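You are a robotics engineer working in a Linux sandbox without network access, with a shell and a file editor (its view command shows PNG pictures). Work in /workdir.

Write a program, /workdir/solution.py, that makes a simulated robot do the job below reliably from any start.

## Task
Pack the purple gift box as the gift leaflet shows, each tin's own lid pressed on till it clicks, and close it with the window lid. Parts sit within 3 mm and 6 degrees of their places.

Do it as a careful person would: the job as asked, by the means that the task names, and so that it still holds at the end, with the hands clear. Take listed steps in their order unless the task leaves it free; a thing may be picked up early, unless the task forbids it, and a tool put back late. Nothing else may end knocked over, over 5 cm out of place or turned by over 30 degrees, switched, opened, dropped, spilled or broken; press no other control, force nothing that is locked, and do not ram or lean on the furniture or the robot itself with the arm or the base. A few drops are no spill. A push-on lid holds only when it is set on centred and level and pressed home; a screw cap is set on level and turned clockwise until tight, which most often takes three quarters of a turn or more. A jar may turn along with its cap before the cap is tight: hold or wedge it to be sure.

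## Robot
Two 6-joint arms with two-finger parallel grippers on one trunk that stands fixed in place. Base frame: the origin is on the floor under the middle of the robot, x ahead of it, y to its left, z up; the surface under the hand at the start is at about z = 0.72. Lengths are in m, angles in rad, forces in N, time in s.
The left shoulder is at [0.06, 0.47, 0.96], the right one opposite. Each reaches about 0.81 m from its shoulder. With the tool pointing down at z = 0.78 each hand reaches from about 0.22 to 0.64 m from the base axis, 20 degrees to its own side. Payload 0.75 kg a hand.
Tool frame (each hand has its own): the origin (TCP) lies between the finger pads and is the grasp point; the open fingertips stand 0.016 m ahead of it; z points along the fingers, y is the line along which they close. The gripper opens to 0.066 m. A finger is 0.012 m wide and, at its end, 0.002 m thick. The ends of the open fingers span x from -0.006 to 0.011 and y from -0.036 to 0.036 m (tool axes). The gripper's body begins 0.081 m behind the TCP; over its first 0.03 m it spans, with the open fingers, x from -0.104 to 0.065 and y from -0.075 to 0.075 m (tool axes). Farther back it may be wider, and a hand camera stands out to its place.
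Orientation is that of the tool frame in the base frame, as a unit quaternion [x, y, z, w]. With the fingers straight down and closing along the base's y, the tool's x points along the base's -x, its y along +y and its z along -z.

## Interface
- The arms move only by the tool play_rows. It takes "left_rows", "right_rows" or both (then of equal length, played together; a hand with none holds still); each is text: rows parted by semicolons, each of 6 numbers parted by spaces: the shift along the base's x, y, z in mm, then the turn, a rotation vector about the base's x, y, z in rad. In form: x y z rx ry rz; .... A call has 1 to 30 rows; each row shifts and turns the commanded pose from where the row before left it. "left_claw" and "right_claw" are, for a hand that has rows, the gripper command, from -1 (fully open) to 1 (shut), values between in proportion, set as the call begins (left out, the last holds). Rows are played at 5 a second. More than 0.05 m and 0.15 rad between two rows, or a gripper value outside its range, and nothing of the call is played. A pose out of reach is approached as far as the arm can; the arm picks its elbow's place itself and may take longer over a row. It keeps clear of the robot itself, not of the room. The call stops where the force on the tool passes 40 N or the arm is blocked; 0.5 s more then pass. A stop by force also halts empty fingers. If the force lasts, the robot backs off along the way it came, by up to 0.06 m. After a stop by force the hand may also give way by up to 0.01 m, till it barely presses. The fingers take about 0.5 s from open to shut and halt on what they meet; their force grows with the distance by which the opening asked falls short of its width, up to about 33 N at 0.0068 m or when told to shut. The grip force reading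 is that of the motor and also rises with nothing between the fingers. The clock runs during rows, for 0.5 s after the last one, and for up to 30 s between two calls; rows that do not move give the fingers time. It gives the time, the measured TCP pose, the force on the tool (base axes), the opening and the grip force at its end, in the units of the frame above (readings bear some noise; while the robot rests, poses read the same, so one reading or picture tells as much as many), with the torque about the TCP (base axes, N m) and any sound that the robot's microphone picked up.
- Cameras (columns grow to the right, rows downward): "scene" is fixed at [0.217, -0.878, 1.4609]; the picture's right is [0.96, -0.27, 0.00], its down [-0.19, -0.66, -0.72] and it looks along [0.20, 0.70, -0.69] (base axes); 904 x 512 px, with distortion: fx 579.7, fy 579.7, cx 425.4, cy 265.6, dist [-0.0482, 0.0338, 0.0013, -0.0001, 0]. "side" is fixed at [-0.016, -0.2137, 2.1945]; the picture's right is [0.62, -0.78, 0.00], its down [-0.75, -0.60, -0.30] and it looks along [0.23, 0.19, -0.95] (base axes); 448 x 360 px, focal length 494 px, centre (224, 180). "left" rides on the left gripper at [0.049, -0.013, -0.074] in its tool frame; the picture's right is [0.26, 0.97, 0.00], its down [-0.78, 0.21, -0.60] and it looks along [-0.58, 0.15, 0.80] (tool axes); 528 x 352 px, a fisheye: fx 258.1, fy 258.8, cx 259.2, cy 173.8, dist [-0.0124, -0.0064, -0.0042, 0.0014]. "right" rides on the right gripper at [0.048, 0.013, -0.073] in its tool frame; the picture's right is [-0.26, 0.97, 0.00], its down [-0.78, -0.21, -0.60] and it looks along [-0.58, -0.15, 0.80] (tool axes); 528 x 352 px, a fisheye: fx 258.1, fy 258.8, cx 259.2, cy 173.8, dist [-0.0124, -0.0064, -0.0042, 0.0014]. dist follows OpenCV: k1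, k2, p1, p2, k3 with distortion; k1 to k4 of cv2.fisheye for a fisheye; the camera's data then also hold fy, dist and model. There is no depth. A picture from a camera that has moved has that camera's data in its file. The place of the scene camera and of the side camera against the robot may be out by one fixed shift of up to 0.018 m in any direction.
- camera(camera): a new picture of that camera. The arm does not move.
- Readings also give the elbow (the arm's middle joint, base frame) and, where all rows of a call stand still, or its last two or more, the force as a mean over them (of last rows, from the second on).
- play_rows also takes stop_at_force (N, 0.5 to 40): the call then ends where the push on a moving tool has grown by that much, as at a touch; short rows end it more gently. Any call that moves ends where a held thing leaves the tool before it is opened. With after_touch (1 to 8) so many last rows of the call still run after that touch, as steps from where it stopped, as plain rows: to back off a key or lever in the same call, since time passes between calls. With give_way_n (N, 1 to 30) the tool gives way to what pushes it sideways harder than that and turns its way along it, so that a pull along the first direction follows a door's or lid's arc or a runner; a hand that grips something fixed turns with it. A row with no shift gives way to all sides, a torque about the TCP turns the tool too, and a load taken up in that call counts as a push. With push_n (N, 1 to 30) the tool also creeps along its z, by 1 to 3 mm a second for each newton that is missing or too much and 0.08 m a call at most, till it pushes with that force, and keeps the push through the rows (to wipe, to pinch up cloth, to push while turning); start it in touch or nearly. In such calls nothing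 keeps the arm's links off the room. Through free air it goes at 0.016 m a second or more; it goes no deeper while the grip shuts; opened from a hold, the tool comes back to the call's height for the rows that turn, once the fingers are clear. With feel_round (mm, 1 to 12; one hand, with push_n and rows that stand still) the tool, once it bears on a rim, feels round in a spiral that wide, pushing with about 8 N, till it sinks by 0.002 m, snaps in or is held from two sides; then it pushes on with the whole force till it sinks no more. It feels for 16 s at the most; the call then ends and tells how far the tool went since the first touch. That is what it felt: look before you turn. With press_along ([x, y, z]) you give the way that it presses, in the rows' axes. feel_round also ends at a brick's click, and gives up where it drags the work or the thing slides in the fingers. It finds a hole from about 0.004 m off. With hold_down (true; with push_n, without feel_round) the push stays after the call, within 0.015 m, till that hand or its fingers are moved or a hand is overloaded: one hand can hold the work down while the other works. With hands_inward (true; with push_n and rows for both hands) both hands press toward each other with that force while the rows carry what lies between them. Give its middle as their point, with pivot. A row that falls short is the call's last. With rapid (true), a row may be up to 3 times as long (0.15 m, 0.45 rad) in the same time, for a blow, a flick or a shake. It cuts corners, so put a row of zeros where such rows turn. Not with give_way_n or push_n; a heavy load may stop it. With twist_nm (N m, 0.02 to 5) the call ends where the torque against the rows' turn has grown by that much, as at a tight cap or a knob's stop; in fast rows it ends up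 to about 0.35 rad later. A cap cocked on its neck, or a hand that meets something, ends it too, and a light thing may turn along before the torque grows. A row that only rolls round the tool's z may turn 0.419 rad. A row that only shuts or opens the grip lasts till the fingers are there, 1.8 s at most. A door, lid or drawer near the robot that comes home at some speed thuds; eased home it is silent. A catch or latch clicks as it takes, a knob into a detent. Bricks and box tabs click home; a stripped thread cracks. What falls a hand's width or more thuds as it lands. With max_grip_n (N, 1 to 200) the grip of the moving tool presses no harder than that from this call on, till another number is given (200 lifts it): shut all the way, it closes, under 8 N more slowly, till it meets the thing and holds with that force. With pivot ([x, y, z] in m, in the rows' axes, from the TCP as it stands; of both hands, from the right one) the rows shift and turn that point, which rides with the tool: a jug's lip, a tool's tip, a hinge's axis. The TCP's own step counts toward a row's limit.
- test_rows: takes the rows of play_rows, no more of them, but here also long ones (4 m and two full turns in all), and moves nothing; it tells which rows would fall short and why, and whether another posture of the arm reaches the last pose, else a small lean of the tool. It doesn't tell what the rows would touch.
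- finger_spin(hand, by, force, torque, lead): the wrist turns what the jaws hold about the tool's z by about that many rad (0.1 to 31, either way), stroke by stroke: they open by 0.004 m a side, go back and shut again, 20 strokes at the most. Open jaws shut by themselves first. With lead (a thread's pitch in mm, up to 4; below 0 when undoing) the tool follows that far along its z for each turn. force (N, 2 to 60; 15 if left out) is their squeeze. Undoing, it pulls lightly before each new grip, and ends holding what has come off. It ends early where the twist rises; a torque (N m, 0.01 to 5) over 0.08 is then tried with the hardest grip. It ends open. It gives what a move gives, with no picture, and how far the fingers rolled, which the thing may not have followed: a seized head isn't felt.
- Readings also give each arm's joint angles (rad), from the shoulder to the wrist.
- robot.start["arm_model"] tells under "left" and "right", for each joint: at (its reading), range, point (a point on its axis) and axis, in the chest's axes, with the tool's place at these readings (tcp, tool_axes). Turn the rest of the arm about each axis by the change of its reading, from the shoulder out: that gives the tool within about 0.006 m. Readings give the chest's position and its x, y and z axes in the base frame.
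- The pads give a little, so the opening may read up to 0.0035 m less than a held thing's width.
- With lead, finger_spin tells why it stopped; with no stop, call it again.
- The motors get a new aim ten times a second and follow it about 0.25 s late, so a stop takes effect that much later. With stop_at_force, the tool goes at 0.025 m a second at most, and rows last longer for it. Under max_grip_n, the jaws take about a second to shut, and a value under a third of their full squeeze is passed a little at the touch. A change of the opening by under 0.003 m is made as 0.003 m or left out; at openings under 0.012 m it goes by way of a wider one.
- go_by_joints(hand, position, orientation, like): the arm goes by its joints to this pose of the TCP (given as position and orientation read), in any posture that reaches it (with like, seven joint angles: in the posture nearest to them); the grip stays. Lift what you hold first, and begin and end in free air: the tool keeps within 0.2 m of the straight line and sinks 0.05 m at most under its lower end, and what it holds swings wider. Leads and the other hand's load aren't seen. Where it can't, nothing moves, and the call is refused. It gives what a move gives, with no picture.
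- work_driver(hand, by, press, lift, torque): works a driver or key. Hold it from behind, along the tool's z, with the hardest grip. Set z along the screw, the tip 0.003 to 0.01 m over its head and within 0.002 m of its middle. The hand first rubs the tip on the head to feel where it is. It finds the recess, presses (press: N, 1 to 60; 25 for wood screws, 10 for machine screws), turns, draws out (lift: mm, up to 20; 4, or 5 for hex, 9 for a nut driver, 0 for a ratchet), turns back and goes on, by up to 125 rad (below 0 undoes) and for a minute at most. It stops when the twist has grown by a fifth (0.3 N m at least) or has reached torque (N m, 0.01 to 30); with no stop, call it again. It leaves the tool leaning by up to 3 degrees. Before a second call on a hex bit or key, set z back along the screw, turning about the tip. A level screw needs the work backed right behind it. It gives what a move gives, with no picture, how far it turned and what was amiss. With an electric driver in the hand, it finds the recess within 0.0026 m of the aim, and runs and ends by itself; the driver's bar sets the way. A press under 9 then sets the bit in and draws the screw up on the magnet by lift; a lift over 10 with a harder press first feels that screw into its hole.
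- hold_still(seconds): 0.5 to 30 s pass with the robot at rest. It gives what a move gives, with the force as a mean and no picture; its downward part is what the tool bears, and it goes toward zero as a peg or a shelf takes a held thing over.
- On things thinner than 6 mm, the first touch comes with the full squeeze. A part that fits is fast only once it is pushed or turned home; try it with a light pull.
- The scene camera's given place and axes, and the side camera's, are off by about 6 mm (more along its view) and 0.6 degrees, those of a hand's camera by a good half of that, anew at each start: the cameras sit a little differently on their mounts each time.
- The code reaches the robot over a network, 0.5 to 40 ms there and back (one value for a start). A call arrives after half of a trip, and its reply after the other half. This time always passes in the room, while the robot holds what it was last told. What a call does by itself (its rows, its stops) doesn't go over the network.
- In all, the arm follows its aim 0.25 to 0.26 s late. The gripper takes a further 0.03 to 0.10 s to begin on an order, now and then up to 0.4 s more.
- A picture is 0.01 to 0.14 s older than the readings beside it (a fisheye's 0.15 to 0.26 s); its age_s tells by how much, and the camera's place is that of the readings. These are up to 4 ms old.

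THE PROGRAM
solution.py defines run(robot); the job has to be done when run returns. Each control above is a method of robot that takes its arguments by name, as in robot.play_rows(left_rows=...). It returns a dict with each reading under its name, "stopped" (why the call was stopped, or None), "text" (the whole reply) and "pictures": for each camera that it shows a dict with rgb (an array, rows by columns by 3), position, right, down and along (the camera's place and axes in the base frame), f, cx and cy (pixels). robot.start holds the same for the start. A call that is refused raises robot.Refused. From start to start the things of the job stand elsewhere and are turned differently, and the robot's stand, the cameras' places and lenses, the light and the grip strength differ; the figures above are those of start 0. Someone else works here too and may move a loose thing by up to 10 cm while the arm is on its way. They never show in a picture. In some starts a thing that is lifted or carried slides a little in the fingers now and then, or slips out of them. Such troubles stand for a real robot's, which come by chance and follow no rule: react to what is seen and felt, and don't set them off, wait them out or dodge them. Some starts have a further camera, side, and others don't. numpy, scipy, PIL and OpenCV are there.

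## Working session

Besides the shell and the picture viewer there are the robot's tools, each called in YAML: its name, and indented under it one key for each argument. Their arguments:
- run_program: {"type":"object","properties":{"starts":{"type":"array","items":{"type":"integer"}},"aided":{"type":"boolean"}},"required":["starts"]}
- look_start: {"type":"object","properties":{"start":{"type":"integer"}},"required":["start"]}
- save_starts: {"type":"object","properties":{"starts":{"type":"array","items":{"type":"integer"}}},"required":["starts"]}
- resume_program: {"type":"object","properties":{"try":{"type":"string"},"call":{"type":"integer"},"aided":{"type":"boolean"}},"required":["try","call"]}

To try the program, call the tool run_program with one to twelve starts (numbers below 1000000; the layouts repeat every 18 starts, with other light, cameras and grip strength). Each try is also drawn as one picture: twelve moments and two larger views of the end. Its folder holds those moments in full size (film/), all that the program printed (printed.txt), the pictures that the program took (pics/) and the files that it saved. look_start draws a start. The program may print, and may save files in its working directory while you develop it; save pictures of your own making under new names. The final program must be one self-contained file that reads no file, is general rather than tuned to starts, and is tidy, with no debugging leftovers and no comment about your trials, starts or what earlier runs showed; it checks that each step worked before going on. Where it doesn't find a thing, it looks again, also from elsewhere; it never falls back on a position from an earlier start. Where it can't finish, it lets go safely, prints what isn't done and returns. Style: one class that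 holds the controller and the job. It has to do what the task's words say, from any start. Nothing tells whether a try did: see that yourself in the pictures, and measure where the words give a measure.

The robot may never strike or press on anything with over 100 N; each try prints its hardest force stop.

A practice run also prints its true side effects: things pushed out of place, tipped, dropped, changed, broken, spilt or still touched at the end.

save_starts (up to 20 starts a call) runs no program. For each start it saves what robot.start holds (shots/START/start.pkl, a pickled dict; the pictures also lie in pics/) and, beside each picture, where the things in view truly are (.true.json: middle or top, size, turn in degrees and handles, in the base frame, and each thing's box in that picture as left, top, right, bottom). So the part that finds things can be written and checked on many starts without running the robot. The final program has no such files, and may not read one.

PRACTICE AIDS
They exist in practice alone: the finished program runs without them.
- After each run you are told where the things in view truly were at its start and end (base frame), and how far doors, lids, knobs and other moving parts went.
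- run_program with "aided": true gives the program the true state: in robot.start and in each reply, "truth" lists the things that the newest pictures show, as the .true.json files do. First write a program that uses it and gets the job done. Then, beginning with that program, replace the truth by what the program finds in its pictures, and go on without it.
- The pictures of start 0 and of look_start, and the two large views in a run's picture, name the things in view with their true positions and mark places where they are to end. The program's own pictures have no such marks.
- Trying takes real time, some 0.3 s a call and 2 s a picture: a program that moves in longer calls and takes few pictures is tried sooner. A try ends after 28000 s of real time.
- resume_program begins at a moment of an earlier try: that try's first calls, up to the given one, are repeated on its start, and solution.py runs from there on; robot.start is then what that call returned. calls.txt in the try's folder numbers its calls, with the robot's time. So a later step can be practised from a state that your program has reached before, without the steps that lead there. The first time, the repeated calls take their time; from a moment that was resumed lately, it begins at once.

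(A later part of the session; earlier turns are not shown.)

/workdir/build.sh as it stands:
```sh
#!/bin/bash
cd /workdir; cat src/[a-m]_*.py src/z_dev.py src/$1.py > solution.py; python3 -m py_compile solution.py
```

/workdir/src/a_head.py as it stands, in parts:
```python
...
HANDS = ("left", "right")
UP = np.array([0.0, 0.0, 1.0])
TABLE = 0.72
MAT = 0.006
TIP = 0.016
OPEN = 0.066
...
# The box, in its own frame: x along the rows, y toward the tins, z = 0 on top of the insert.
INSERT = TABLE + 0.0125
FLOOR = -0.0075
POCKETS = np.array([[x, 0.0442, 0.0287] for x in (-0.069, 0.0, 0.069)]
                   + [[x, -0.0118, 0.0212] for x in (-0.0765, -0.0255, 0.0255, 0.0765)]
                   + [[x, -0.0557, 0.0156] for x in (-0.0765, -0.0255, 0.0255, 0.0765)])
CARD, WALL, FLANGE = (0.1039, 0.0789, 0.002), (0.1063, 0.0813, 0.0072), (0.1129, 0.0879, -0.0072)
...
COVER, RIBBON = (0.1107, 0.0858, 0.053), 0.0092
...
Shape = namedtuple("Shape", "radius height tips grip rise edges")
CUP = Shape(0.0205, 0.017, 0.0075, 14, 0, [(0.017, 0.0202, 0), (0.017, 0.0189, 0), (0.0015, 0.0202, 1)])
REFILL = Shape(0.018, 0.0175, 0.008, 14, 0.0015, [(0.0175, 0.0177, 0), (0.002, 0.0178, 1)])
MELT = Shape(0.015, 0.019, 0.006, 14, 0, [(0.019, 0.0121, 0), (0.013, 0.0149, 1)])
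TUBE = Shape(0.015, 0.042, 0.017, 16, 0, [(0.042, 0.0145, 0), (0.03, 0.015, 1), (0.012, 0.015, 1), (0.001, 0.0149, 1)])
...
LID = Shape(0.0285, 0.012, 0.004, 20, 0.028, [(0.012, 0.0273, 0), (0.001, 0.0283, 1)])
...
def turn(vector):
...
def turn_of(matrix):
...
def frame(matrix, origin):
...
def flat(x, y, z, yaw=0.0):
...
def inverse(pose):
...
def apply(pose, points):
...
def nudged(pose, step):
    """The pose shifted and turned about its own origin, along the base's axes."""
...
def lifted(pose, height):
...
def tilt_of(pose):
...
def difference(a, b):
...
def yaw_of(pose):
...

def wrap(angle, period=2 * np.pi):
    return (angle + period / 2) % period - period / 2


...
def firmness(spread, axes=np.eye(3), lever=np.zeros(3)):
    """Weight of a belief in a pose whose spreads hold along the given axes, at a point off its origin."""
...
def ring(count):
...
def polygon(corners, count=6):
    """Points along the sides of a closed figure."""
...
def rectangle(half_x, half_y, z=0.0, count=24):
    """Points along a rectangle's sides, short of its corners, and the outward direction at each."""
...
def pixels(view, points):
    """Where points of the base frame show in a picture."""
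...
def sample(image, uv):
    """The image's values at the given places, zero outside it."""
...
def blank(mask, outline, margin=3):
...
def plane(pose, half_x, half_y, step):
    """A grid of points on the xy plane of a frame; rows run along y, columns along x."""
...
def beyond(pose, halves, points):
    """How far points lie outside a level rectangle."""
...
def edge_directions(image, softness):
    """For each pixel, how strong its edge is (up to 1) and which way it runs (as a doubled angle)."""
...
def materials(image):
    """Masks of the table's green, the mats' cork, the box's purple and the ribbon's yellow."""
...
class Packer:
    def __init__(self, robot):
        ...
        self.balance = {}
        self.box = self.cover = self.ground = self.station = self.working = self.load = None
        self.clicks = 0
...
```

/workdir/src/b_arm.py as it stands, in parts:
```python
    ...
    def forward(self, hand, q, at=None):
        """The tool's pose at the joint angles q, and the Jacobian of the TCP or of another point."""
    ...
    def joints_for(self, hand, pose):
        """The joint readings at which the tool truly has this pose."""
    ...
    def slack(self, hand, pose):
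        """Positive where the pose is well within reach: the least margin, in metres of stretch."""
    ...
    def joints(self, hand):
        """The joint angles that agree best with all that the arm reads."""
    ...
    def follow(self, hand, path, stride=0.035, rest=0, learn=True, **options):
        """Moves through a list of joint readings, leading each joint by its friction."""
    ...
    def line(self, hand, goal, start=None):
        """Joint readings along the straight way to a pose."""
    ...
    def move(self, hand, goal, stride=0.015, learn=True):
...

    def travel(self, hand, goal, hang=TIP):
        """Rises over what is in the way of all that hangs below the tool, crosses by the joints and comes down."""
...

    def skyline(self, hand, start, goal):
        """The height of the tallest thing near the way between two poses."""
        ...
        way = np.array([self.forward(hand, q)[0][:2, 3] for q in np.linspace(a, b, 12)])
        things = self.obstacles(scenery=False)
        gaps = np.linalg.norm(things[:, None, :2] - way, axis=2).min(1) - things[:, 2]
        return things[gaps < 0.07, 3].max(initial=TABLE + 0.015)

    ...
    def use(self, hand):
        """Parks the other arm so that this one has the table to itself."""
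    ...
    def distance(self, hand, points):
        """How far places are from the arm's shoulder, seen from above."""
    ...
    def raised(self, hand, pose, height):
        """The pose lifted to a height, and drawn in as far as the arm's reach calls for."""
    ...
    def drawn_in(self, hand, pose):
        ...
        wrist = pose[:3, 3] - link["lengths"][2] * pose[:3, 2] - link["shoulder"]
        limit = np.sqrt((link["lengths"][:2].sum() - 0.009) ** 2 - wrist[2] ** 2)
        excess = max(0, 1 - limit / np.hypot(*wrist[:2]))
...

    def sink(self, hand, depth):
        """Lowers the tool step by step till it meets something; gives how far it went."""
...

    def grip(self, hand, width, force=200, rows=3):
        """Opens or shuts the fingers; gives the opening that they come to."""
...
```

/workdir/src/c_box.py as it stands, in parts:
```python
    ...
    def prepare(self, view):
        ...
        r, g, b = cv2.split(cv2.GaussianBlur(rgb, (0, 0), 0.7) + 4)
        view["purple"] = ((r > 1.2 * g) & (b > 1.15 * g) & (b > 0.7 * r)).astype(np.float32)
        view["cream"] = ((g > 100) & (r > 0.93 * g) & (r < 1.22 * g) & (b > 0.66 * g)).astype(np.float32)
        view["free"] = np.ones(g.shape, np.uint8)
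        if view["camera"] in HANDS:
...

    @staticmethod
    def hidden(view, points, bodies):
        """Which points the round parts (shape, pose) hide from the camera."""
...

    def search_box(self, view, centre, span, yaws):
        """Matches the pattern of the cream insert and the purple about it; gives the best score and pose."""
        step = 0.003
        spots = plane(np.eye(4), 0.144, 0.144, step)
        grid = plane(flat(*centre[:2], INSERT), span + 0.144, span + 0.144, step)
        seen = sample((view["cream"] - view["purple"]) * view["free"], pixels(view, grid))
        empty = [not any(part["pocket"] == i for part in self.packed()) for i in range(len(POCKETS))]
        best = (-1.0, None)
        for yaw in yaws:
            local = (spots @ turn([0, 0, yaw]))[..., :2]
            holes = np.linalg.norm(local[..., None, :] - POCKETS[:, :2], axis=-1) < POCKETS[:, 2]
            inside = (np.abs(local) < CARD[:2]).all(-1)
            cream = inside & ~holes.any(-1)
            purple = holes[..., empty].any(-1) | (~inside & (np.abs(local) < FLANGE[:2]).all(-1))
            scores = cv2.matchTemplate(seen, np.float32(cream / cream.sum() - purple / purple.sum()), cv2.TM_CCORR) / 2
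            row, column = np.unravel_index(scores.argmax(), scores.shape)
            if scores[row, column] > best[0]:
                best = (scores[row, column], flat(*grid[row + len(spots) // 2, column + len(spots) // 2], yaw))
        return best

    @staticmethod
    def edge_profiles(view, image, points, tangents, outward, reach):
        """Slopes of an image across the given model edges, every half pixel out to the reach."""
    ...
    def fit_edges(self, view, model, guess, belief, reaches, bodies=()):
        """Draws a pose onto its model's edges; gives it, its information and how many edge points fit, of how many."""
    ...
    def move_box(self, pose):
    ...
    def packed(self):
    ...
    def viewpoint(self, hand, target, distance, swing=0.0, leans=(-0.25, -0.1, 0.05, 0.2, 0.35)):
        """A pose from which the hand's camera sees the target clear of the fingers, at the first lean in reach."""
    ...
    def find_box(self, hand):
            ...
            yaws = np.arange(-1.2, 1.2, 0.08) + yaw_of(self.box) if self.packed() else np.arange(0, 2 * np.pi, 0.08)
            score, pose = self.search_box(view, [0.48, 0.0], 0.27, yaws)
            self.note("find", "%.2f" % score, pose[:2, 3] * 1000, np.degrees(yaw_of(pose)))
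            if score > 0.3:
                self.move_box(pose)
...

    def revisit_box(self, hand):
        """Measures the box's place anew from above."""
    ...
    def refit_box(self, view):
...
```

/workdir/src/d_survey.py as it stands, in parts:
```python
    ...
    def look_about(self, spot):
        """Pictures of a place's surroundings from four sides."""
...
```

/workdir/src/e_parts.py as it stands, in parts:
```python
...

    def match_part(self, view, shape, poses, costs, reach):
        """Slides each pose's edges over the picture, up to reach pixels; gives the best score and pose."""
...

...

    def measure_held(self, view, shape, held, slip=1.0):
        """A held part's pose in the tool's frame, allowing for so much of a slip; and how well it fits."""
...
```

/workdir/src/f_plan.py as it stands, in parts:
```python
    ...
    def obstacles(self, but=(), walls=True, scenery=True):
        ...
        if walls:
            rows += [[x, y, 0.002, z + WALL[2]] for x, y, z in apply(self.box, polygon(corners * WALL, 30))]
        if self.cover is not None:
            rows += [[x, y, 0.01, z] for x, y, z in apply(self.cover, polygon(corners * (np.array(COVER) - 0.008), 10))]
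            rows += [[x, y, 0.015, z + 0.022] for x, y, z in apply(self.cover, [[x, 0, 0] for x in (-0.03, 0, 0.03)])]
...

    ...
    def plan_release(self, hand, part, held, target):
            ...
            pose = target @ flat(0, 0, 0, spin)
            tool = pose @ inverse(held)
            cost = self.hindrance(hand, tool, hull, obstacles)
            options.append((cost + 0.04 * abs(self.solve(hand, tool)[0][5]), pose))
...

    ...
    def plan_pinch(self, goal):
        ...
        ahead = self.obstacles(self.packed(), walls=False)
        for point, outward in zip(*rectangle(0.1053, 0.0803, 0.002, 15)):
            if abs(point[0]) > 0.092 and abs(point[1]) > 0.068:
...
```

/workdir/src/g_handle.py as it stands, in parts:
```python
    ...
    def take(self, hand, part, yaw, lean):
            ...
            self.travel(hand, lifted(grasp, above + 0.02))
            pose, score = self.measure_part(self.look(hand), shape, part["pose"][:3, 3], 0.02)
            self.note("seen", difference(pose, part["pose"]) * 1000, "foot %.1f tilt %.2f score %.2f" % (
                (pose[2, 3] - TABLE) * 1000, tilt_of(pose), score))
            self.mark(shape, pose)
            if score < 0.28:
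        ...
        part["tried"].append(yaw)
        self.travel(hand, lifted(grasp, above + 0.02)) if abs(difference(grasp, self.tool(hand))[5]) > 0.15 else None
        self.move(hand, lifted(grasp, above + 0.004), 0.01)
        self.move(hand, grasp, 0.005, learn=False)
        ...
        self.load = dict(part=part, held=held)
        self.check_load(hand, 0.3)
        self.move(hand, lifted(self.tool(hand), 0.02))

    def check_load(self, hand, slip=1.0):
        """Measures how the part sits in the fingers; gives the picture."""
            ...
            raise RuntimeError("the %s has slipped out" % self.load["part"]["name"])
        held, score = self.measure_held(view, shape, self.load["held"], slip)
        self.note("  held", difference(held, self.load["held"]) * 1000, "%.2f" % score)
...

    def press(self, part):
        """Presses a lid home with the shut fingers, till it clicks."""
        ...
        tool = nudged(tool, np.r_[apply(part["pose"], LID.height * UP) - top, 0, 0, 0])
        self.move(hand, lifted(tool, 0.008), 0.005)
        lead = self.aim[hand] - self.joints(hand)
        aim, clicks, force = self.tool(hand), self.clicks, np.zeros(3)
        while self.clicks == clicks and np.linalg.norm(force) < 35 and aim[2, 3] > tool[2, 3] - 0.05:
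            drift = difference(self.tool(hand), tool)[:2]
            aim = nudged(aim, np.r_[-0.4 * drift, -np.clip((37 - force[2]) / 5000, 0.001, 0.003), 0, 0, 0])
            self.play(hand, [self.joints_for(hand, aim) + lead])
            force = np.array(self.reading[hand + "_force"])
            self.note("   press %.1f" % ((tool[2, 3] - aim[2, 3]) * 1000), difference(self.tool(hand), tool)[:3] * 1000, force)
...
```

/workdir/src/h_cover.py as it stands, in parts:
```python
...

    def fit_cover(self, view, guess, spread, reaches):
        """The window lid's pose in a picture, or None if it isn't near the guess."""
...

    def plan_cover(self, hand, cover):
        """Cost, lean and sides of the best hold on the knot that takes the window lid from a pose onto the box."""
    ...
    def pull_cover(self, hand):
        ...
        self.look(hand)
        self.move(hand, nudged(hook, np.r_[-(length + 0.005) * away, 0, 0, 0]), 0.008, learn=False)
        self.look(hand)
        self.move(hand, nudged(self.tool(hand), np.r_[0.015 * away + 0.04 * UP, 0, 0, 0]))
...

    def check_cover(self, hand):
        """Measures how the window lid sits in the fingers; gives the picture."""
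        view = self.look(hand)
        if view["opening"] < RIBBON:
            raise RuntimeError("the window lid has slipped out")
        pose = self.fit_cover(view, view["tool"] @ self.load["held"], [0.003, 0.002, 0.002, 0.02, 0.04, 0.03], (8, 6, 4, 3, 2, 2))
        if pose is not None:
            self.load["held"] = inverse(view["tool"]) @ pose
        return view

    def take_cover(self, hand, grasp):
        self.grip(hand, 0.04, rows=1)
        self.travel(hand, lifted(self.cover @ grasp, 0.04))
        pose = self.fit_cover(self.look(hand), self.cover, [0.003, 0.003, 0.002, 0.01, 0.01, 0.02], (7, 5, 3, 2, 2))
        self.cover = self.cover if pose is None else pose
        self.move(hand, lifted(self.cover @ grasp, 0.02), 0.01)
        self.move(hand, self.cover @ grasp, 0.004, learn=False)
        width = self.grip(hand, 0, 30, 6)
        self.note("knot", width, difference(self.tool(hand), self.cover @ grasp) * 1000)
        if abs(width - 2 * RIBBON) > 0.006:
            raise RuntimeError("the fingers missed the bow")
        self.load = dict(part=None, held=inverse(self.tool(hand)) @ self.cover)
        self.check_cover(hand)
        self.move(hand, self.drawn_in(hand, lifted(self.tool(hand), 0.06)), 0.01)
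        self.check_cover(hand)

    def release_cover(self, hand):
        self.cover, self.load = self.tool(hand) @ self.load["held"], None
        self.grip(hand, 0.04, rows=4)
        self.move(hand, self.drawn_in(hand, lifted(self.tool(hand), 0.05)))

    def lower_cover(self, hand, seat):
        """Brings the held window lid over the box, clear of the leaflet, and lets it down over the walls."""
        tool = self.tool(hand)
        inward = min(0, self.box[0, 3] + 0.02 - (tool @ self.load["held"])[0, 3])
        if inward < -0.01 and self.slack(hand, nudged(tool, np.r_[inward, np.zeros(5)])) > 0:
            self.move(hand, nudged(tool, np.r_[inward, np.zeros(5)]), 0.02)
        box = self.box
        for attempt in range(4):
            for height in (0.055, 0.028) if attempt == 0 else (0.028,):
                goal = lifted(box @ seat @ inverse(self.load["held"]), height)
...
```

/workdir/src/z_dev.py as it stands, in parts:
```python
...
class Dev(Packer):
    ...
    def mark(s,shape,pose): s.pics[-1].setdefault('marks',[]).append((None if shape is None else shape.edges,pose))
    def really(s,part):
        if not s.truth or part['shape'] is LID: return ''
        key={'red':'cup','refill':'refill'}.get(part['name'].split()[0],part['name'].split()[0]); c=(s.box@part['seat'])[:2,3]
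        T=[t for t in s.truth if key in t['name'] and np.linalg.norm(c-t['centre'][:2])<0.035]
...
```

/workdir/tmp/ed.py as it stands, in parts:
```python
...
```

```bash
cd /workdir && cat > tmp/p1.py <<'E'
from ed import *
sub('a_head.py','INSERT = TABLE + 0.0125\nFLOOR = -0.0075','INSERT = TABLE + 0.011\nFLOOR = -0.006')
sub('a_head.py','REFILL = Shape(0.018, 0.0175, 0.008,','REFILL = Shape(0.018, 0.0175, 0.009,')
sub('a_head.py','MELT = Shape(0.015, 0.019, 0.006,','MELT = Shape(0.015, 0.019, 0.007,')
sub('c_box.py','''        view["purple"] = ((r > 1.2 * g) & (b > 1.15 * g) & (b > 0.7 * r)).astype(np.float32)
        view["cream"] = ((g > 100) & (r > 0.93 * g) & (r < 1.22 * g) & (b > 0.66 * g)).astype(np.float32)
''','''        cream = (g > 100) & (r > 0.93 * g) & (r < 1.22 * g) & (b > 0.66 * g)
        purple = (r > 1.2 * g) & (b > 1.15 * g) & (b > 0.7 * r)
        view["masks"] = np.float32(np.dstack([cream, purple, materials(rgb)[..., :2].sum(2)]))
        view["edges"] = np.dstack([edge_directions(cv2.GaussianBlur(rgb, (0, 0), 0.6), 14), np.ones_like(g)])
''')
cut('c_box.py','    def search_box','    @staticmethod\n    def edge_profiles','''    def search_box(self, view, centre, span, yaws):
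        """Matches the pattern of the insert, its empty pockets, the wall and the ground; gives the best score and pose."""
        spots = plane(np.eye(4), 0.153, 0.153, 0.003)
        grid = plane(flat(*centre[:2], INSERT), span + 0.153, span + 0.153, 0.003)
        seen = sample(view["masks"] * view["free"][..., None], pixels(view, grid))
        empty = [not any(part["pocket"] == i for part in self.packed()) for i in range(len(POCKETS))]
        best = (-1.0, None)
        for yaw in yaws:
            local = spots @ turn([0, 0, yaw])
            pockets = np.linalg.norm(local[..., None, :2] - POCKETS[:, :2], axis=-1) < POCKETS[:, 2]
            out = beyond(np.eye(4), CARD, local)
            regions = ((out < 0) & ~pockets.any(-1), np.abs(out - 0.0045) < 0.0045, np.abs(out - 0.0165) < 0.0045)
            card, wall, around = (region / region.sum() for region in regions)
            holes = pockets[..., empty].any(-1) / 3000
            pattern = np.dstack([card / 2 - holes - wall / 2, holes + wall - card - around, around / 2 - card])
            scores = cv2.matchTemplate(seen, np.float32(pattern), cv2.TM_CCORR)
            row, column = np.unravel_index(scores.argmax(), scores.shape)
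            if scores[row, column] > best[0]:
                best = (scores[row, column], flat(*grid[row + len(spots) // 2, column + len(spots) // 2], yaw))
        return best

''')
sub('c_box.py','''            score, pose = self.search_box(view, [0.48, 0.0], 0.27, yaws)
''','''            score, pose = self.search_box(view, [0.48, 0.0], 0.3, yaws)
''')
sub('c_box.py','            if score > 0.3:','            if score > 0.4:')
cut('e_parts.py','    def match_part','    @staticmethod\n    def shifted','''    def outline(self, view, shape, pose):
        """A part's visible edge points in the base frame, and the way each runs in the picture (as a doubled angle)."""
        points, outward = self.visible_edges(view, shape, pose)
        world = apply(pose, points)
        along = pixels(view, world + 1e-4 * np.cross(UP, outward) @ pose[:3, :3].T) - pixels(view, world)
        angles = 2 * np.arctan2(along[:, 0], -along[:, 1])
        return world, np.c_[np.cos(angles), np.sin(angles)]

    def match_part(self, view, shape, poses, costs, reach):
        """Slides each pose's edges over the picture, up to reach pixels; gives the best score and pose."""
        layers = np.pad(view["edges"] * view["free"][..., None], ((100, 100), (100, 100), (0, 0)))
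        size = 2 * reach + 1
        best = (-1.0, poses[0])
        for pose, cost in zip(poses, costs):
            world, ways = self.outline(view, shape, pose)
            corners = np.round(pixels(view, world)).astype(int) + 100 - reach
            corners = np.clip(corners, 0, np.array(layers.shape[1::-1]) - size)
            windows = np.array([layers[v:v + size, u:u + size] for u, v in corners])
            total = np.tensordot(ways[:, 0], windows[..., 0], 1) + np.tensordot(ways[:, 1], windows[..., 1], 1)
            scores = total / np.maximum(windows[..., 2].sum(0), 0.5 * len(world)) - cost
            row, column = np.unravel_index(scores.argmax(), scores.shape)
            if scores[row, column] > best[0]:
                best = (scores[row, column], self.shifted(view, pose, shape.height, [column - reach, row - reach]))
        return best

''')
cut('e_parts.py','    def measure_held',None,'''    def measure_held(self, view, shape, held, doubt):
        """A held part's pose in the tool's frame; it has slipped only if that fits better by the doubt."""
        tool = view["tool"]
        pinch = np.array([0, 0, TIP - 0.005])
        poses, costs = [], []
        for drop in (0.0, 0.003, 0.006, -0.003):
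            for swing in (0.0, -0.08, 0.08, -0.17, 0.17, -0.3, 0.3):
                slipped = frame(turn([0, swing, 0]), pinch + drop * UP) @ frame(np.eye(3), -pinch)
                poses.append(tool @ slipped @ held)
                costs.append(doubt * ((swing != 0) + 0.5 * (drop != 0)) + 0.2 * abs(swing) + 10 * abs(drop))
        score, pose = self.match_part(view, shape, poses, costs, 9)
        swing = 0.012 if np.allclose(pose[:3, :3], poses[0][:3, :3]) else 0.03
        belief = firmness([0.003, 0.0007, 0.0007, 0.01, swing, 0.01], tool[:3, :3], apply(tool, pinch) - pose[:3, 3])
        return inverse(tool) @ self.fit_part(view, shape, pose, pose, belief)[0], score

    def measure_seated(self, sights, part, seat, rim):
        """From pictures, each with the box's pose in it: by how much another stance fits a part better than
        its seat does, and the likeliest pose (box frame)."""
        shape, angle = part["shape"], np.arcsin(0.45 * rim / part["shape"].radius)
        shifts = plane(np.eye(4), 0.01, 0.01, 0.001).reshape(-1, 3)
        stances = [seat, lifted(seat, rim)] + [frame(turn(angle * axis), seat[:3, 3] + rim / 2 * UP) for axis in ring(12)]
        neighbours = [(other["shape"], other["seat"]) for other in self.packed() if other["pocket"] != part["pocket"]]
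        totals, counts = np.zeros((2, len(stances), len(shifts)))
        for view, box in sights:
            view = dict(view, pose=inverse(box) @ view["pose"])
            layers = view["edges"] * view["free"][..., None]
            for index, stance in enumerate(stances):
                points, ways = self.outline(view, shape, stance)
                shown = ~self.hidden(view, points, neighbours) & ((points[:, 2] > seat[2, 3] + rim) | (shape is LID))
                found = sample(layers, pixels(view, points + shifts[:, None])) * shown[:, None]
                totals[index] += (found[..., :2] * ways).sum((1, 2))
                counts[index] += found[..., 2].sum(1)
        scores = totals / np.maximum(counts, 25 * len(sights))
        seated = scores[0, np.linalg.norm(shifts, axis=1) < 0.0024].max()
        index, shift = np.unravel_index(scores.argmax(), scores.shape)
        self.detail = (seated, index, shifts[shift][:2] * 1000, counts[0].max())
        return scores.max() - seated, nudged(stances[index], np.r_[shifts[shift], 0, 0, 0])
''')
E
cd tmp && python3 p1.py && cat > f9.py <<'E'
from off import *
import itertools,time
for run in sys.argv[1:]:
    s,L=load(run); S=[]
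    for i,p in enumerate(L['pics']):
        if p['tag'] in('insert<pack','sight_box<revisit_box','press<pack') and not p['load'] and (i<=147 or '25' in run and i<209) and i>49:
            v=restore(s,L,i); s.box=p['box']; box=s.refit_box(v)
            if box is not None: S.append((i,v,box))
    for n,(i,v,box) in enumerate(S):
        p=L['pics'][i]
        if p['tag']!='insert<pack': continue
        restore(s,L,i); name=L['pics'][i-1]['load'][0]; P=p['marks'][0][1]
        part=min([q for q in s.parts if q['name']==name and q['seat'] is None],key=lambda q:np.linalg.norm(q['pose'][:3,3]-P[:3,3]))
        for q in s.packed(): q['seat']=lifted(q['seat'],.0015)
        seat,rim=s.seat_for(part)
        sl=lambda v,box:(lambda e:e[:2]/e[2])(apply(inverse(box),v['pose'][:3,3])-seat[:3,3])
        t0=time.time(); m=s.measure_seated([(v,box)],part,seat,rim)[0]; out='%d %-11s one %.2f (%.2f %d)'%(i,name,m,*s.detail[:2])
        for j,w,b in S[n+1:n+3]:
            if np.linalg.norm(sl(w,b))<1.15:
                m=s.measure_seated([(v,box),(w,b)],part,seat,rim)[0]
                out+=' | %d base %.1f: %.2f (%.2f %d %s %d)'%(j,np.linalg.norm(sl(v,box)-sl(w,b)),m,*s.detail)
        print(out)
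E
python3 f9.py 018_start18 018_start25
```

```text
53 red cup     one 0.01 (0.76 4) | 58 base 0.3: 0.01 (0.75 4 [-1. -1.] 240) | 63 base 0.6: 0.00 (0.77 0 [1. 0.] 202)
58 red cup     one 0.01 (0.77 3) | 63 base 0.3: 0.01 (0.73 2 [0. 0.] 240) | 73 base 0.6: 0.01 (0.77 3 [-1.  0.] 161)
63 red cup     one 0.01 (0.72 10) | 73 base 0.2: 0.01 (0.74 3 [-1. -1.] 240) | 78 base 0.5: 0.01 (0.72 10 [ 1. -2.] 120)
73 red cup     one 0.00 (0.73 0) | 83 base 0.3: 0.00 (0.73 0 [ 0. -1.] 120)
78 refill      one 0.00 (0.77 0) | 83 base 0.3: 0.00 (0.79 0 [-1.  0.] 120) | 88 base 0.6: 0.00 (0.79 0 [-1.  0.] 111)
83 refill      one 0.00 (0.86 0) | 88 base 0.3: 0.00 (0.85 0 [-1. -1.] 120) | 93 base 0.5: 0.00 (0.85 0 [-1. -1.] 90)
88 refill      one 0.19 (0.50 12) | 93 base 0.2: 0.12 (0.44 12 [3. 1.] 120) | 98 base 0.5: 0.24 (0.49 12 [3. 1.] 120)
93 refill      one 0.00 (0.85 0) | 103 base 0.3: 0.00 (0.85 0 [-1.  1.] 120)
98 pink melt   one 0.00 (0.65 0) | 103 base 0.4: 0.00 (0.64 0 [0. 1.] 132) | 108 base 0.7: 0.00 (0.65 0 [0. 1.] 83)
103 green melt  one 0.00 (0.58 0) | 108 base 0.3: 0.00 (0.58 0 [1. 1.] 102) | 113 base 0.6: 0.00 (0.60 0 [1. 1.] 169)
108 orange melt one 0.03 (0.62 2) | 113 base 0.4: 0.03 (0.62 2 [-1.  4.] 130) | 118 base 0.6: 0.03 (0.62 2 [-1.  4.] 68)
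113 blue tube   one 0.05 (0.62 3) | 118 base 1.0: 0.05 (0.62 3 [-3.  5.] 92) | 123 base 0.8: 0.05 (0.62 3 [-3.  5.] 92)
118 gold tin    one 0.00 (0.76 0) | 123 base 0.3: 0.00 (0.77 0 [-1.  0.] 222) | 128 base 0.8: 0.00 (0.72 0 [-1.  0.] 171)
123 black tin   one 0.00 (0.73 3) | 128 base 0.5: 0.00 (0.73 0 [ 0. -1.] 191) | 133 base 0.3: 0.00 (0.73 0 [-1.  0.] 155)
128 silver tin  one 0.00 (0.59 0) | 133 base 0.8: 0.00 (0.59 0 [ 0. -1.] 108) | 134 base 0.8: 0.00 (0.59 0 [ 0. -1.] 108)
133 gold lid    one 0.01 (0.74 3) | 134 base 0.0: 0.02 (0.70 4 [-1.  0.] 149) | 139 base 0.5: 0.00 (0.64 0 [0. 0.] 162)
139 black lid   one 0.00 (0.60 0) | 140 base 0.0: 0.00 (0.59 0 [-1. -1.] 132) | 145 base 0.5: 0.00 (0.57 0 [-1. -1.] 142)
145 silver lid  one 0.00 (0.74 0) | 146 base 0.0: 0.00 (0.72 0 [0. 0.] 133) | 147 base 0.9: 0.00 (0.56 0 [0. 1.] 158)
53 red cup     one 0.00 (0.73 9) | 61 base 0.4: 0.00 (0.75 0 [1. 1.] 207)
61 red cup     one 0.05 (0.73 9) | 69 base 0.4: 0.00 (0.76 4 [0. 3.] 204) | 70 base 0.2: 0.01 (0.76 9 [2. 0.] 240)
69 red cup     one 0.12 (0.62 6) | 70 base 0.4: 0.10 (0.65 6 [-2. -2.] 240) | 76 base 0.1: 0.01 (0.65 7 [4. 1.] 240)
76 red cup     one 0.00 (0.76 0) | 84 base 0.5: 0.00 (0.76 0 [1. 0.] 204) | 92 base 0.6: 0.00 (0.76 0 [1. 0.] 120)
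84 red cup     one 0.00 (0.74 0) | 92 base 1.1: 0.00 (0.74 0 [1. 0.] 120) | 100 base 0.7: 0.00 (0.74 0 [1. 0.] 122)
92 refill      one 0.00 (0.88 0) | 100 base 0.3: 0.00 (0.88 0 [-1.  0.] 103)
100 refill      one 0.00 (0.86 0) | 108 base 0.4: 0.00 (0.82 0 [ 1. -1.] 106)
108 refill      one 0.00 (0.89 0) | 116 base 0.4: 0.00 (0.87 0 [0. 0.] 117) | 121 base 0.9: 0.00 (0.89 0 [0. 0.] 60)
116 refill      one 0.00 (0.88 0) | 121 base 1.3: 0.00 (0.88 0 [0. 0.] 60) | 126 base 0.9: 0.00 (0.88 0 [0. 0.] 60)
121 pink melt   one 0.00 (0.57 0) | 126 base 0.3: 0.00 (0.59 0 [ 1. -1.] 144) | 135 base 0.6: 0.00 (0.57 0 [ 1. -1.] 111)
126 green melt  one 0.00 (0.56 0) | 135 base 0.3: 0.00 (0.54 0 [0. 0.] 129) | 140 base 0.6: 0.00 (0.56 0 [0. 0.] 84)
135 orange melt one 0.00 (0.62 0) | 140 base 0.3: 0.00 (0.62 0 [0. 0.] 144) | 145 base 0.7: 0.00 (0.63 0 [ 0. -1.] 170)
140 blue tube   one 0.03 (0.64 6) | 145 base 1.0: 0.03 (0.64 6 [-5. -1.] 102) | 150 base 0.7: 0.00 (0.67 0 [-1.  0.] 216)
145 gold tin    one 0.00 (0.71 0) | 150 base 0.4: 0.00 (0.71 0 [0. 0.] 207)
150 black tin   one 0.02 (0.73 6) | 155 base 0.9: 0.00 (0.70 0 [-1. -1.] 216) | 160 base 0.4: 0.00 (0.71 0 [-1. -1.] 148)
155 silver tin  one 0.00 (0.56 0) | 160 base 1.2: 0.00 (0.56 0 [ 0. -1.] 112) | 161 base 1.2: 0.00 (0.56 0 [ 0. -1.] 112)
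160 gold lid    one 0.00 (0.70 0) | 161 base 0.0: 0.00 (0.63 0 [-1. -1.] 135) | 170 base 0.4: 0.00 (0.61 0 [1. 1.] 143)
170 black lid   one 0.16 (0.44 5) | 171 base 0.1: 0.13 (0.47 6 [-1. -1.] 125) | 172 base 0.2: 0.05 (0.54 4 [1. 0.] 124)
178 black lid   one 0.00 (0.60 0) | 179 base 0.1: 0.00 (0.60 0 [1. 0.] 139) | 184 base 0.5: 0.00 (0.55 0 [1. 0.] 141)
184 silver lid  one 0.02 (0.74 0) | 185 base 0.0: 0.02 (0.72 0 [-3. -2.] 138) | 186 base 0.5: 0.02 (0.71 2 [1. 1.] 110)
192 silver lid  one 0.03 (0.76 8) | 193 base 0.0: 0.07 (0.68 5 [0. 1.] 139) | 194 base 0.6: 0.04 (0.68 3 [0. 1.] 109)
200 silver lid  one 0.00 (0.80 0) | 201 base 0.0: 0.00 (0.77 0 [-1.  0.] 139) | 202 base 1.0: 0.00 (0.51 0 [0. 1.] 146)
```

```bash
cd /workdir && cat > tmp/p2.py <<'E'
from ed import *
# ---- arm
cut('b_arm.py','    def travel','    def skyline','''    def travel(self, hand, goal):
        """Rises over what is in the way, swings across with the load kept level, and comes down."""
        here = self.tool(hand)
        height = self.skyline(hand, here, goal) + self.hang(here) + 0.02
        first, second = self.raised(hand, here, height), self.raised(hand, goal, height)
        a, b = self.joints_for(hand, first), self.joints_for(hand, second)
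        count = int(np.ceil(max(np.abs(b - a).max() / 0.12, np.linalg.norm(first[:3, 3] - second[:3, 3]) / 0.03, 1)))
        path = self.line(hand, first) if first[2, 3] > here[2, 3] + 0.002 else []
        leans = [turn([0, 0, -jaw_yaw(pose)]) @ pose[:3, :3] for pose in (first, second)]
        for share in np.arange(1, count + 1) / count:
            pose = self.forward(hand, a + (b - a) * share + self.errors[hand][:6])[0]
            if self.load:
                pose[:3, :3] = turn([0, 0, jaw_yaw(pose)]) @ turn(share * turn_of(leans[1] @ leans[0].T)) @ leans[0]
            pose[2, 3] = max(pose[2, 3], min(first[2, 3], second[2, 3]))
            path.append(self.joints_for(hand, self.drawn_in(hand, pose)))
        if second[2, 3] > goal[2, 3] + 0.002:
            path += self.line(hand, goal, second)
        self.follow(hand, path, rest=1)

    def hang(self, tool):
        """How far the fingers and what they hold reach below the TCP."""
        if not self.load:
            return TIP
        return tool[2, 3] - (tool @ self.load["held"])[2, 3] + (0.005 if self.load["part"] else COVER[2])

''')
sub('b_arm.py','''        return things[gaps < 0.07, 3].max(initial=TABLE + 0.015)''','''        return things[gaps < (0.16 if self.holds_cover() else 0.07), 3].max(initial=TABLE + 0.015)

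    def holds_cover(self):
        return bool(self.load) and self.load["part"] is None''')
sub('b_arm.py','''        things = self.obstacles(scenery=False)''','''        things = self.obstacles([self.load and self.load["part"]], scenery=False)''')
sub('b_arm.py','''        limit = np.sqrt((link["lengths"][:2].sum() - 0.009) ** 2 - wrist[2] ** 2)''','''        limit = np.sqrt((link["lengths"][:2].sum() - 0.0075) ** 2 - wrist[2] ** 2)''')
sub('a_head.py','def wrap(','''def jaw_yaw(tool):
    return np.arctan2(-tool[0, 1], tool[1, 1])


def wrap(''')
cut('b_arm.py','    def sink','    def grip','''    def sink(self, hand, depth, goal=None):
        """Lowers the tool step by step till it bears on something; short of a goal, it first seeks a way past."""
        start, free = self.tool(hand), self.reading[hand + "_force"][2]
        lead = self.aim[hand] - self.joints_for(hand, start)

        def bears(height):
            lag = self.tool(hand)[2, 3] - height
            self.note("   sink %.1f: %.1f" % ((start[2, 3] - height) * 1000, (start[2, 3] - height - lag) * 1000),
                      "%.1f" % (self.reading[hand + "_force"][2] - free), goal is not None and difference(self.tool(hand), goal)[:3] * 1000)
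            return lag > 0.0045 or (lag > 0.0015 and self.reading[hand + "_force"][2] > free + 2.5)

        for drop in np.arange(0.0025, depth + 0.002, 0.0025):
            self.play(hand, [self.joints_for(hand, lifted(start, -drop)) + lead] * 2)
            if bears(start[2, 3] - drop):
                if goal is None or self.tool(hand)[2, 3] < goal[2, 3]:
                    return
                lead += self.wriggle(hand, goal)
                if bears(start[2, 3] - drop):
                    return

    def wriggle(self, hand, goal):
        """Rubs the load round the goal with the wrist, so that it slips off a rim; gives the change of aim."""
        wrist = np.zeros((6, 2))
        wrist[3:5] = np.linalg.inv(self.forward(hand, self.aim[hand])[1][:2, 3:5])
        centre = (goal - self.tool(hand))[:2, 3]
        radii = np.r_[np.linspace(0.002, 0.004, 10), 0.004, 0.004, 0.003, 0.002, 0, 0]
        self.play(hand, list(self.aim[hand] + (centre + np.tile(ring(8), (2, 1))[:, :2] * radii[:, None]) @ wrist.T))
        self.note("   wriggled")
        return wrist @ centre

''')
# ---- planning
sub('f_plan.py','''            rows += [[x, y, 0.002, z + WALL[2]] for''','''            rows += [[x, y, 0.002, z + WALL[2] + 0.0015] for''')
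sub('f_plan.py','''        if self.cover is not None:
            rows +=''','''        if self.cover is not None and not self.holds_cover():
            rows +=''')
sub('f_plan.py','rectangle(0.1053, 0.0803, 0.002, 15)','rectangle(0.1053, 0.0803, 0.003, 15)')
# ---- handling
sub('g_handle.py','''        self.travel(hand, lifted(grasp, above + 0.02)) if abs(difference(grasp, self.tool(hand))[5]) > 0.15 else None
''','''        if abs(difference(grasp, self.tool(hand))[5]) > 0.15:
            self.travel(hand, lifted(grasp, above + 0.02))
''')
sub('g_handle.py','self.check_load(hand, 0.3)','self.check_load(hand, 0.12)')
sub('g_handle.py','def check_load(self, hand, slip=1.0):','def check_load(self, hand, doubt=0.08):')
sub('g_handle.py','self.load["held"], slip)','self.load["held"], doubt)')
cut('g_handle.py','        tool = pose @ inverse(held)\n        self.travel','    def press','''        self.travel(hand, lifted(pose @ inverse(held), height))
        return pose

    def let_go(self, hand, pose):
        """Opens the fingers a little and draws them back till they are above all that is near."""
        part, self.load = self.load["part"], None
        part["pose"] = pose
        self.grip(hand, 2 * part["shape"].radius + 0.005, rows=4)
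        tool = self.tool(hand)
        height = self.skyline(hand, tool, tool) + TIP + 0.025 - tool[2, 3]
        self.move(hand, self.drawn_in(hand, frame(tool[:3, :3], tool[:3, 3] + height * tool[:3, 2] / tool[2, 2])))

    def set_down(self, hand, spot):
        """Puts the held part on a free spot."""
        pose = self.bring(hand, spot, 0.018)
        self.check_load(hand)
        self.move(hand, lifted(pose @ inverse(self.load["held"]), 0.005), 0.005)
        self.sink(hand, 0.015)
        self.let_go(hand, spot)

    def hover(self, hand, seat, height):
        """Holds the part over its seat and measures both it and the box; gives the tool's pose for seating it."""
        tallest = max([part["seat"][2, 3] + part["shape"].height for part in self.packed()], default=0)
        level = max(height, tallest + 0.006 - seat[2, 3])
        for _ in range(5):
            pose = self.bring(hand, self.box @ seat, level)
            view = self.check_load(hand)
            box = self.refit_box(view)
            if box is None:
                self.revisit_box(hand)
                continue
            goal = frame(pose[:3, :3], (box @ seat)[:3, 3]) @ inverse(self.load["held"])
            change, level = difference(lifted(goal, height), view["tool"]), height
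            if np.linalg.norm(change[:2]) < 0.008 and change[2] > -0.012 and np.linalg.norm(change[3:]) < 0.1:
                return goal
        raise RuntimeError("the %s can't be held steady over its place" % self.load["part"]["name"])

    def insert(self, hand):
        """Lowers the held part into its seat, lets go once it is past the rim, and makes sure that it sits."""
        part = self.load["part"]
        shape = part["shape"]
        seat, rim = self.seat_for(part)
        entry = 0.005 if shape is LID else 0.0025
        for _ in range(3):
            goal = self.hover(hand, seat, rim + 0.022)
            self.move(hand, lifted(goal, rim + 0.011), 0.004)
            self.move(hand, lifted(goal, rim + 0.003), 0.003, learn=False)
            self.note("  -1", difference(self.tool(hand), lifted(goal, rim)) * 1000, self.reading[hand + "_force"])
            self.sink(hand, rim + 0.008, lifted(goal, rim - entry - 0.001))
            self.check_load(hand, 0.02)
            pose = inverse(self.box @ seat) @ self.tool(hand) @ self.load["held"]
            depth = rim - pose[2, 3] - shape.radius * max(0, tilt_of(pose) - 0.03)
            self.note("  depth %.1f" % (depth * 1000), pose[:3, 3] * 1000, "%.2f" % tilt_of(pose))
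            if depth > entry:
                break
            self.move(hand, lifted(self.tool(hand), 0.015), 0.005)
        self.let_go(hand, self.box @ seat)
        self.check_seat(hand, part, seat, rim)

    def check_seat(self, hand, part, seat, rim):
        """Looks at a part from two sides; counts it as packed if it sits level and all the way down."""
        sights = []
        for roll in (0.0, -1.3 * np.sign(self.joints(hand)[5])):
            if roll:
                self.follow(hand, [self.joints(hand) + roll * np.eye(6)[5]], rest=1, **{hand + "_claw": -1.0})
            view = self.look(hand)
            box = self.refit_box(view)
            sights.append((view, self.box if box is None else box))
        misfit, pose = self.measure_seated(sights, part, seat, rim)
        self.mark(part["shape"], self.box @ pose)
        self.note("SEAT", part["name"], "%.2f" % misfit, "%.2f" % self.detail[0], self.detail[1:], self.really(part, seat))
        if misfit > 0.06:
            part["pose"] = self.box @ pose
            raise RuntimeError("the %s doesn't sit in its place" % part["name"])
        part["seat"] = seat @ flat(*np.clip((pose - seat)[:2, 3] / 2, -0.0005, 0.0005), 0)
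        self.move_box(self.box)

''')
sub('e_parts.py','return scores.max() - seated,','return max(scores.max(), 0.36) - seated,')
sub('g_handle.py','''        while self.clicks == clicks and np.linalg.norm(force) < 35 and aim[2, 3] > tool[2, 3] - 0.05:
            drift = difference(self.tool(hand), tool)[:2]
            aim = nudged(aim, np.r_[-0.4 * drift, ''','''        while self.clicks == clicks and np.linalg.norm(force) < 35 and aim[2, 3] > tool[2, 3] - 0.05:
            drift = difference(self.tool(hand), tool)
            if force[2] > 18 and drift[2] > 0.0065:
                break
            aim = nudged(aim, np.r_[-0.4 * drift[:2], ''')
sub('g_handle.py','self.move(hand, lifted(tool, 0.008), 0.005)','self.move(hand, lifted(tool, 0.007), 0.005)')
sub('z_dev.py','def really(s,part):','def really(s,part,seat):')
sub('z_dev.py',"c=(s.box@part['seat'])[:2,3]","c=(s.box@seat)[:2,3]")
sub('z_dev.py',"key={'red':'cup','refill':'refill'}","key={'red':'cup','refill':'refill','blue':'match'}")

# ---- cover
cut('h_cover.py','    def fit_cover','    def plan_cover','''    def fit_cover(self, view, guesses, spread, reaches):
        """The window lid's pose in a picture, or None if it isn't near any of the guesses."""
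        fits = [self.fit_edges(view, self.cover_edges, guess, firmness(spread, guess[:3, :3]), reaches) for guess in guesses]
        pose, _, fitting, seen = max(fits, key=lambda fit: fit[2])
        self.note("  cover", fitting, seen, difference(pose, guesses[0]) * 1000)
        self.mark(None, pose)
        return pose if fitting >= max(18, 0.45 * seen) else None

    def sight_cover(self):
        """Measures the window lid from above, after looking about for it if it has moved; gives the hand that did."""
        for _ in range(3):
            hand = min(HANDS, key=lambda hand: max(0.56, self.distance(hand, self.cover[:3, 3])) - 0.01 * (hand == self.working))
            self.use(hand)
            self.grip(hand, OPEN, rows=1)
            self.travel(hand, self.viewpoint(hand, self.cover[:3, 3], 0.22, leans=(-0.1, 0.05, 0.2, 0.35)))
            level = flat(*self.cover[:2, 3], TABLE + MAT + COVER[2], yaw_of(self.cover))
            guesses = [self.cover, level, lifted(level, 0.02), lifted(level, 0.04)]
            guesses += [nudged(level, np.r_[0.02 * UP, 0.18 * axis]) for axis in ring(8)]
            pose = self.fit_cover(self.look(hand), guesses, [0.02, 0.02, 0.01, 0.06, 0.06, 0.1], (14, 10, 7, 5, 3, 2, 2))
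            if pose is not None:
                self.cover = pose
                return hand
            self.search_cover(self.look_about(self.cover[:3, 3]))
        raise RuntimeError("the window lid is not to be seen")

    def box_is_covered(self):
        return self.cover is not None and np.linalg.norm((self.cover - self.box)[:2, 3]) < 0.16

''')
sub('h_cover.py','''        self.look(hand)
        self.move(hand, nudged(hook, np.r_[-(length + 0.005) * away, 0, 0, 0]), 0.008, learn=False)
        self.look(hand)
''','''        self.move(hand, nudged(hook, np.r_[-(length + 0.005) * away, 0, 0, 0]), 0.008, learn=False)
''')
cut('h_cover.py','    def check_cover',None,'''    def check_cover(self, hand):
        """Measures how the window lid sits in the fingers; gives the picture, with the lid's walls and bow blanked."""
        view = self.look(hand)
        if view["opening"] < RIBBON:
            raise RuntimeError("the window lid has slipped out")
        known = view["tool"] @ self.load["held"]
        for swings in ([0], [-0.2, -0.1, 0.1, 0.2]):
            guesses = [known @ frame(turn([0, swing, 0]), [-0.011 * swing, 0, 0]) for swing in swings]
            pose = self.fit_cover(view, guesses, [0.003, 0.002, 0.002, 0.02, 0.04, 0.03], (8, 6, 4, 3, 2, 2))
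            if pose is not None:
                self.load["held"] = inverse(view["tool"]) @ pose
                break
        pose, corners = view["tool"] @ self.load["held"], np.array([[-1, -1, 1], [1, -1, 1], [1, 1, 1], [-1, 1, 1]])
        walls = np.ones_like(view["free"])
        blank(walls, pixels(view, apply(pose, polygon(corners * (np.array(COVER) - 0.004) * [1, 1, -1], 20))), 1)
        view["free"] *= 1 - walls
        blank(view["free"], pixels(view, apply(pose, polygon(corners * [0.042, RIBBON, 0.02]))))
        blank(view["free"], pixels(view, apply(pose, polygon(corners * [COVER[0], RIBBON, 0]))))
        return view

    def take_cover(self, hand, grasp):
        self.grip(hand, 0.04, rows=1)
        self.travel(hand, lifted(self.cover @ grasp, 0.04))
        pose = self.fit_cover(self.look(hand), [self.cover], [0.003, 0.003, 0.002, 0.01, 0.01, 0.02], (7, 5, 3, 2, 2))
        if pose is None:
            raise RuntimeError("the window lid isn't where it was")
        self.cover = pose
        self.move(hand, lifted(pose @ grasp, 0.02), 0.01)
        self.move(hand, pose @ grasp, 0.004, learn=False)
        width = self.grip(hand, 0, 30, 6)
        self.note("knot", width, difference(self.tool(hand), pose @ grasp) * 1000)
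        if abs(width - 2 * RIBBON) > 0.006:
            raise RuntimeError("the fingers missed the bow")
        self.load = dict(part=None, held=inverse(self.tool(hand)) @ pose)
        self.check_cover(hand)
        self.move(hand, self.drawn_in(hand, lifted(self.tool(hand), 0.06)), 0.01)
        self.check_cover(hand)

    def release_cover(self, hand):
        self.cover, self.load = self.tool(hand) @ self.load["held"], None
        self.grip(hand, 0.04, rows=4)
        self.move(hand, self.drawn_in(hand, lifted(self.tool(hand), 0.05)))

    def lower_cover(self, hand, seat):
        """Brings the held window lid over the box, clear of the leaflet, and lets it down over the walls."""
        tool = self.tool(hand)
        inward = min(0, self.box[0, 3] + 0.02 - (tool @ self.load["held"])[0, 3])
        if inward < -0.01 and self.slack(hand, nudged(tool, np.r_[inward, np.zeros(5)])) > 0:
            self.move(hand, nudged(tool, np.r_[inward, np.zeros(5)]), 0.02)
        self.travel(hand, self.drawn_in(hand, lifted(self.box @ seat @ inverse(self.load["held"]), 0.06)))
        box = self.refit_box(self.check_cover(hand))
        if box is None:
            raise RuntimeError("the box isn't where it was")
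        self.move(hand, lifted(box @ seat @ inverse(self.load["held"]), 0.05), 0.006)
        for _ in range(4):
            self.move(hand, lifted(box @ seat @ inverse(self.load["held"]), 0.032), 0.005)
            again = self.refit_box(self.check_cover(hand))
            box = box if again is None else again
            goal = box @ seat @ inverse(self.load["held"])
            self.move(hand, lifted(goal, 0.025), 0.003)
            self.move(hand, lifted(goal, 0.019), 0.003, learn=False)
            self.note("  at 19", difference(self.tool(hand), lifted(goal, 0.019)) * 1000)
            self.sink(hand, 0.026, lifted(goal, 0.005))
            self.check_cover(hand)
            error = difference(self.tool(hand) @ self.load["held"], box @ seat)
            self.note("  down", error * 1000)
            if error[2] < 0.005 and np.linalg.norm(error[3:5]) < 0.06:
                return
        raise RuntimeError("the window lid doesn't go down over the box")

    def put_cover_back(self, hand):
        goal = self.cover_rest @ inverse(self.load["held"])
        options = [goal, self.cover_rest @ flat(0, 0, 0, np.pi) @ inverse(self.load["held"])]
        goal = max(options, key=lambda goal: min(self.slack(hand, goal), 0.001))
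        self.travel(hand, self.drawn_in(hand, lifted(goal, 0.04)))
        self.move(hand, lifted(goal, 0.008), 0.006)
        self.sink(hand, 0.02)
        self.release_cover(hand)

    def is_closed(self):
        """Whether the window lid, as last measured, sits level on the box's flange."""
        error = difference(self.cover, self.box @ flat(0, 0, FLANGE[2] + COVER[2]))
        turned = wrap(yaw_of(self.cover) - yaw_of(self.box), np.pi)
        self.note("closed?", error[:3] * 1000, tilt_of(self.cover), turned)
        return np.linalg.norm(error[:2]) < 0.015 and error[2] < 0.005 and tilt_of(self.cover) < 0.05 and abs(turned) < 0.12

    def close(self):
        """Puts the window lid on the box."""
        for _ in range(5):
            hand = self.sight_cover()
            if self.is_closed():
                return
            if not self.box_is_covered():
                self.cover_rest = flat(*self.cover[:3, 3], yaw_of(self.cover))
                self.revisit_box(hand)
                self.station_box()
            (cost, lean, here, there), hand = min((self.plan_cover(hand, self.cover), hand) for hand in HANDS)
            self.note("cover plan", cost, lean, here, there, hand)
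            if cost > 2.5:
                hand = min(HANDS, key=lambda hand: self.distance(hand, self.cover[:3, 3]))
                self.use(hand)
                self.pull_cover(hand)
                continue
            self.use(hand)
            self.take_cover(hand, self.knot_grasp(here, lean))
            self.lower_cover(hand, flat(0, 0, FLANGE[2] + COVER[2], there - here))
            self.release_cover(hand)
        raise RuntimeError("the window lid doesn't sit on the box")
''')
sub('a_head.py','self.box = self.cover = self.ground','self.box = self.cover = self.cover_rest = self.ground')
E
cd tmp && python3 p2.py && cat > g1.py <<'E'
from off import *
for run,idx in (('018_start18',(152,153,154)),('018_start25',(213,214,215,217))):
    s,L=load(run); s.note=print; ims=[]
    for i in idx:
        v=restore(s,L,i); s.look=lambda h:v
        w=s.check_cover('left'); s.refit_box(w)
        im=bgr(v); im[v['free']==0]//=3; ims.append(im)
    globals().setdefault('A',[]).extend(ims[:3])
sheet(A,'a.png',3)
s,L=load('018_start18'); s.note=print
for i in (155,157,163,164):
    v=restore(s,L,i); level=flat(*s.cover[:2,3],TABLE+MAT+COVER[2],yaw_of(s.cover))
    guesses=[s.cover, level, lifted(level, 0.02), lifted(level, 0.04)]+[nudged(level, np.r_[0.02 * UP, 0.18 * axis]) for axis in ring(8)]
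    s.box=L['pics'][154]['box']
    P=s.fit_cover(v,guesses,[0.02, 0.02, 0.01, 0.06, 0.06, 0.1], (14, 10, 7, 5, 3, 2, 2))
    if P is not None: s.cover=P; s.is_closed()
E
python3 g1.py
```

```text
  cover 33 36 [-0.02  0.45  0.19  2.47 -1.53  2.16]
  box 47 94 [ 0.49  0.73  0.22 -0.2  -1.33 -4.7 ]
  cover 33 36 [ 0.11  0.21  0.07 -0.82  1.21 -1.99]
  box 40 87 [ 0.7   1.01  0.02 -0.42 -0.06  0.9 ]
  cover 33 36 [-0.02 -0.13 -0.12 -2.95 -7.19 -1.49]
  box 32 54 [ 0.46  1.06  0.56 -0.1   0.39  0.18]
  cover 26 30 [-0.23 -0.23 -0.02 -7.63  1.76 -6.6 ]
  box 0 64 [0. 0. 0. 0. 0. 0.]
  cover 23 29 [  1.17  -0.49   0.71 -30.02 -73.14   3.05]
  box 0 76 [0. 0. 0. 0. 0. 0.]
  cover 0 27 [0. 0. 0. 0. 0. 0.]
  cover 0 31 [0. 0. 0. 0. 0. 0.]
  box 0 69 [0. 0. 0. 0. 0. 0.]
  cover 0 27 [0. 0. 0. 0. 0. 0.]
  cover 0 31 [0. 0. 0. 0. 0. 0.]
  box 0 75 [0. 0. 0. 0. 0. 0.]
  cover 86 106 [  0.32   3.35   0.49  -9.88  14.52 -10.05]
closed? [ 0.06  3.56 -0.94] 0.013319585488705127 -0.0026335452425536587
  cover 83 103 [ 0.6   1.08  0.91  1.82 12.33 -8.88]
closed? [ 0.34  1.29 -0.52] 0.0016739453823944833 -0.0015328706681942972
  cover 95 115 [-0.62  1.14  0.5   3.96 11.52 -2.04]
closed? [-0.88  1.35 -0.92] 0.0010657086939093174 0.005289569338838396
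  cover 91 106 [ 0.01  0.85  0.29 -4.87 16.99 -3.1 ]
closed? [-0.25  1.06 -1.14] 0.009770244258839229 0.004310501554420476
```

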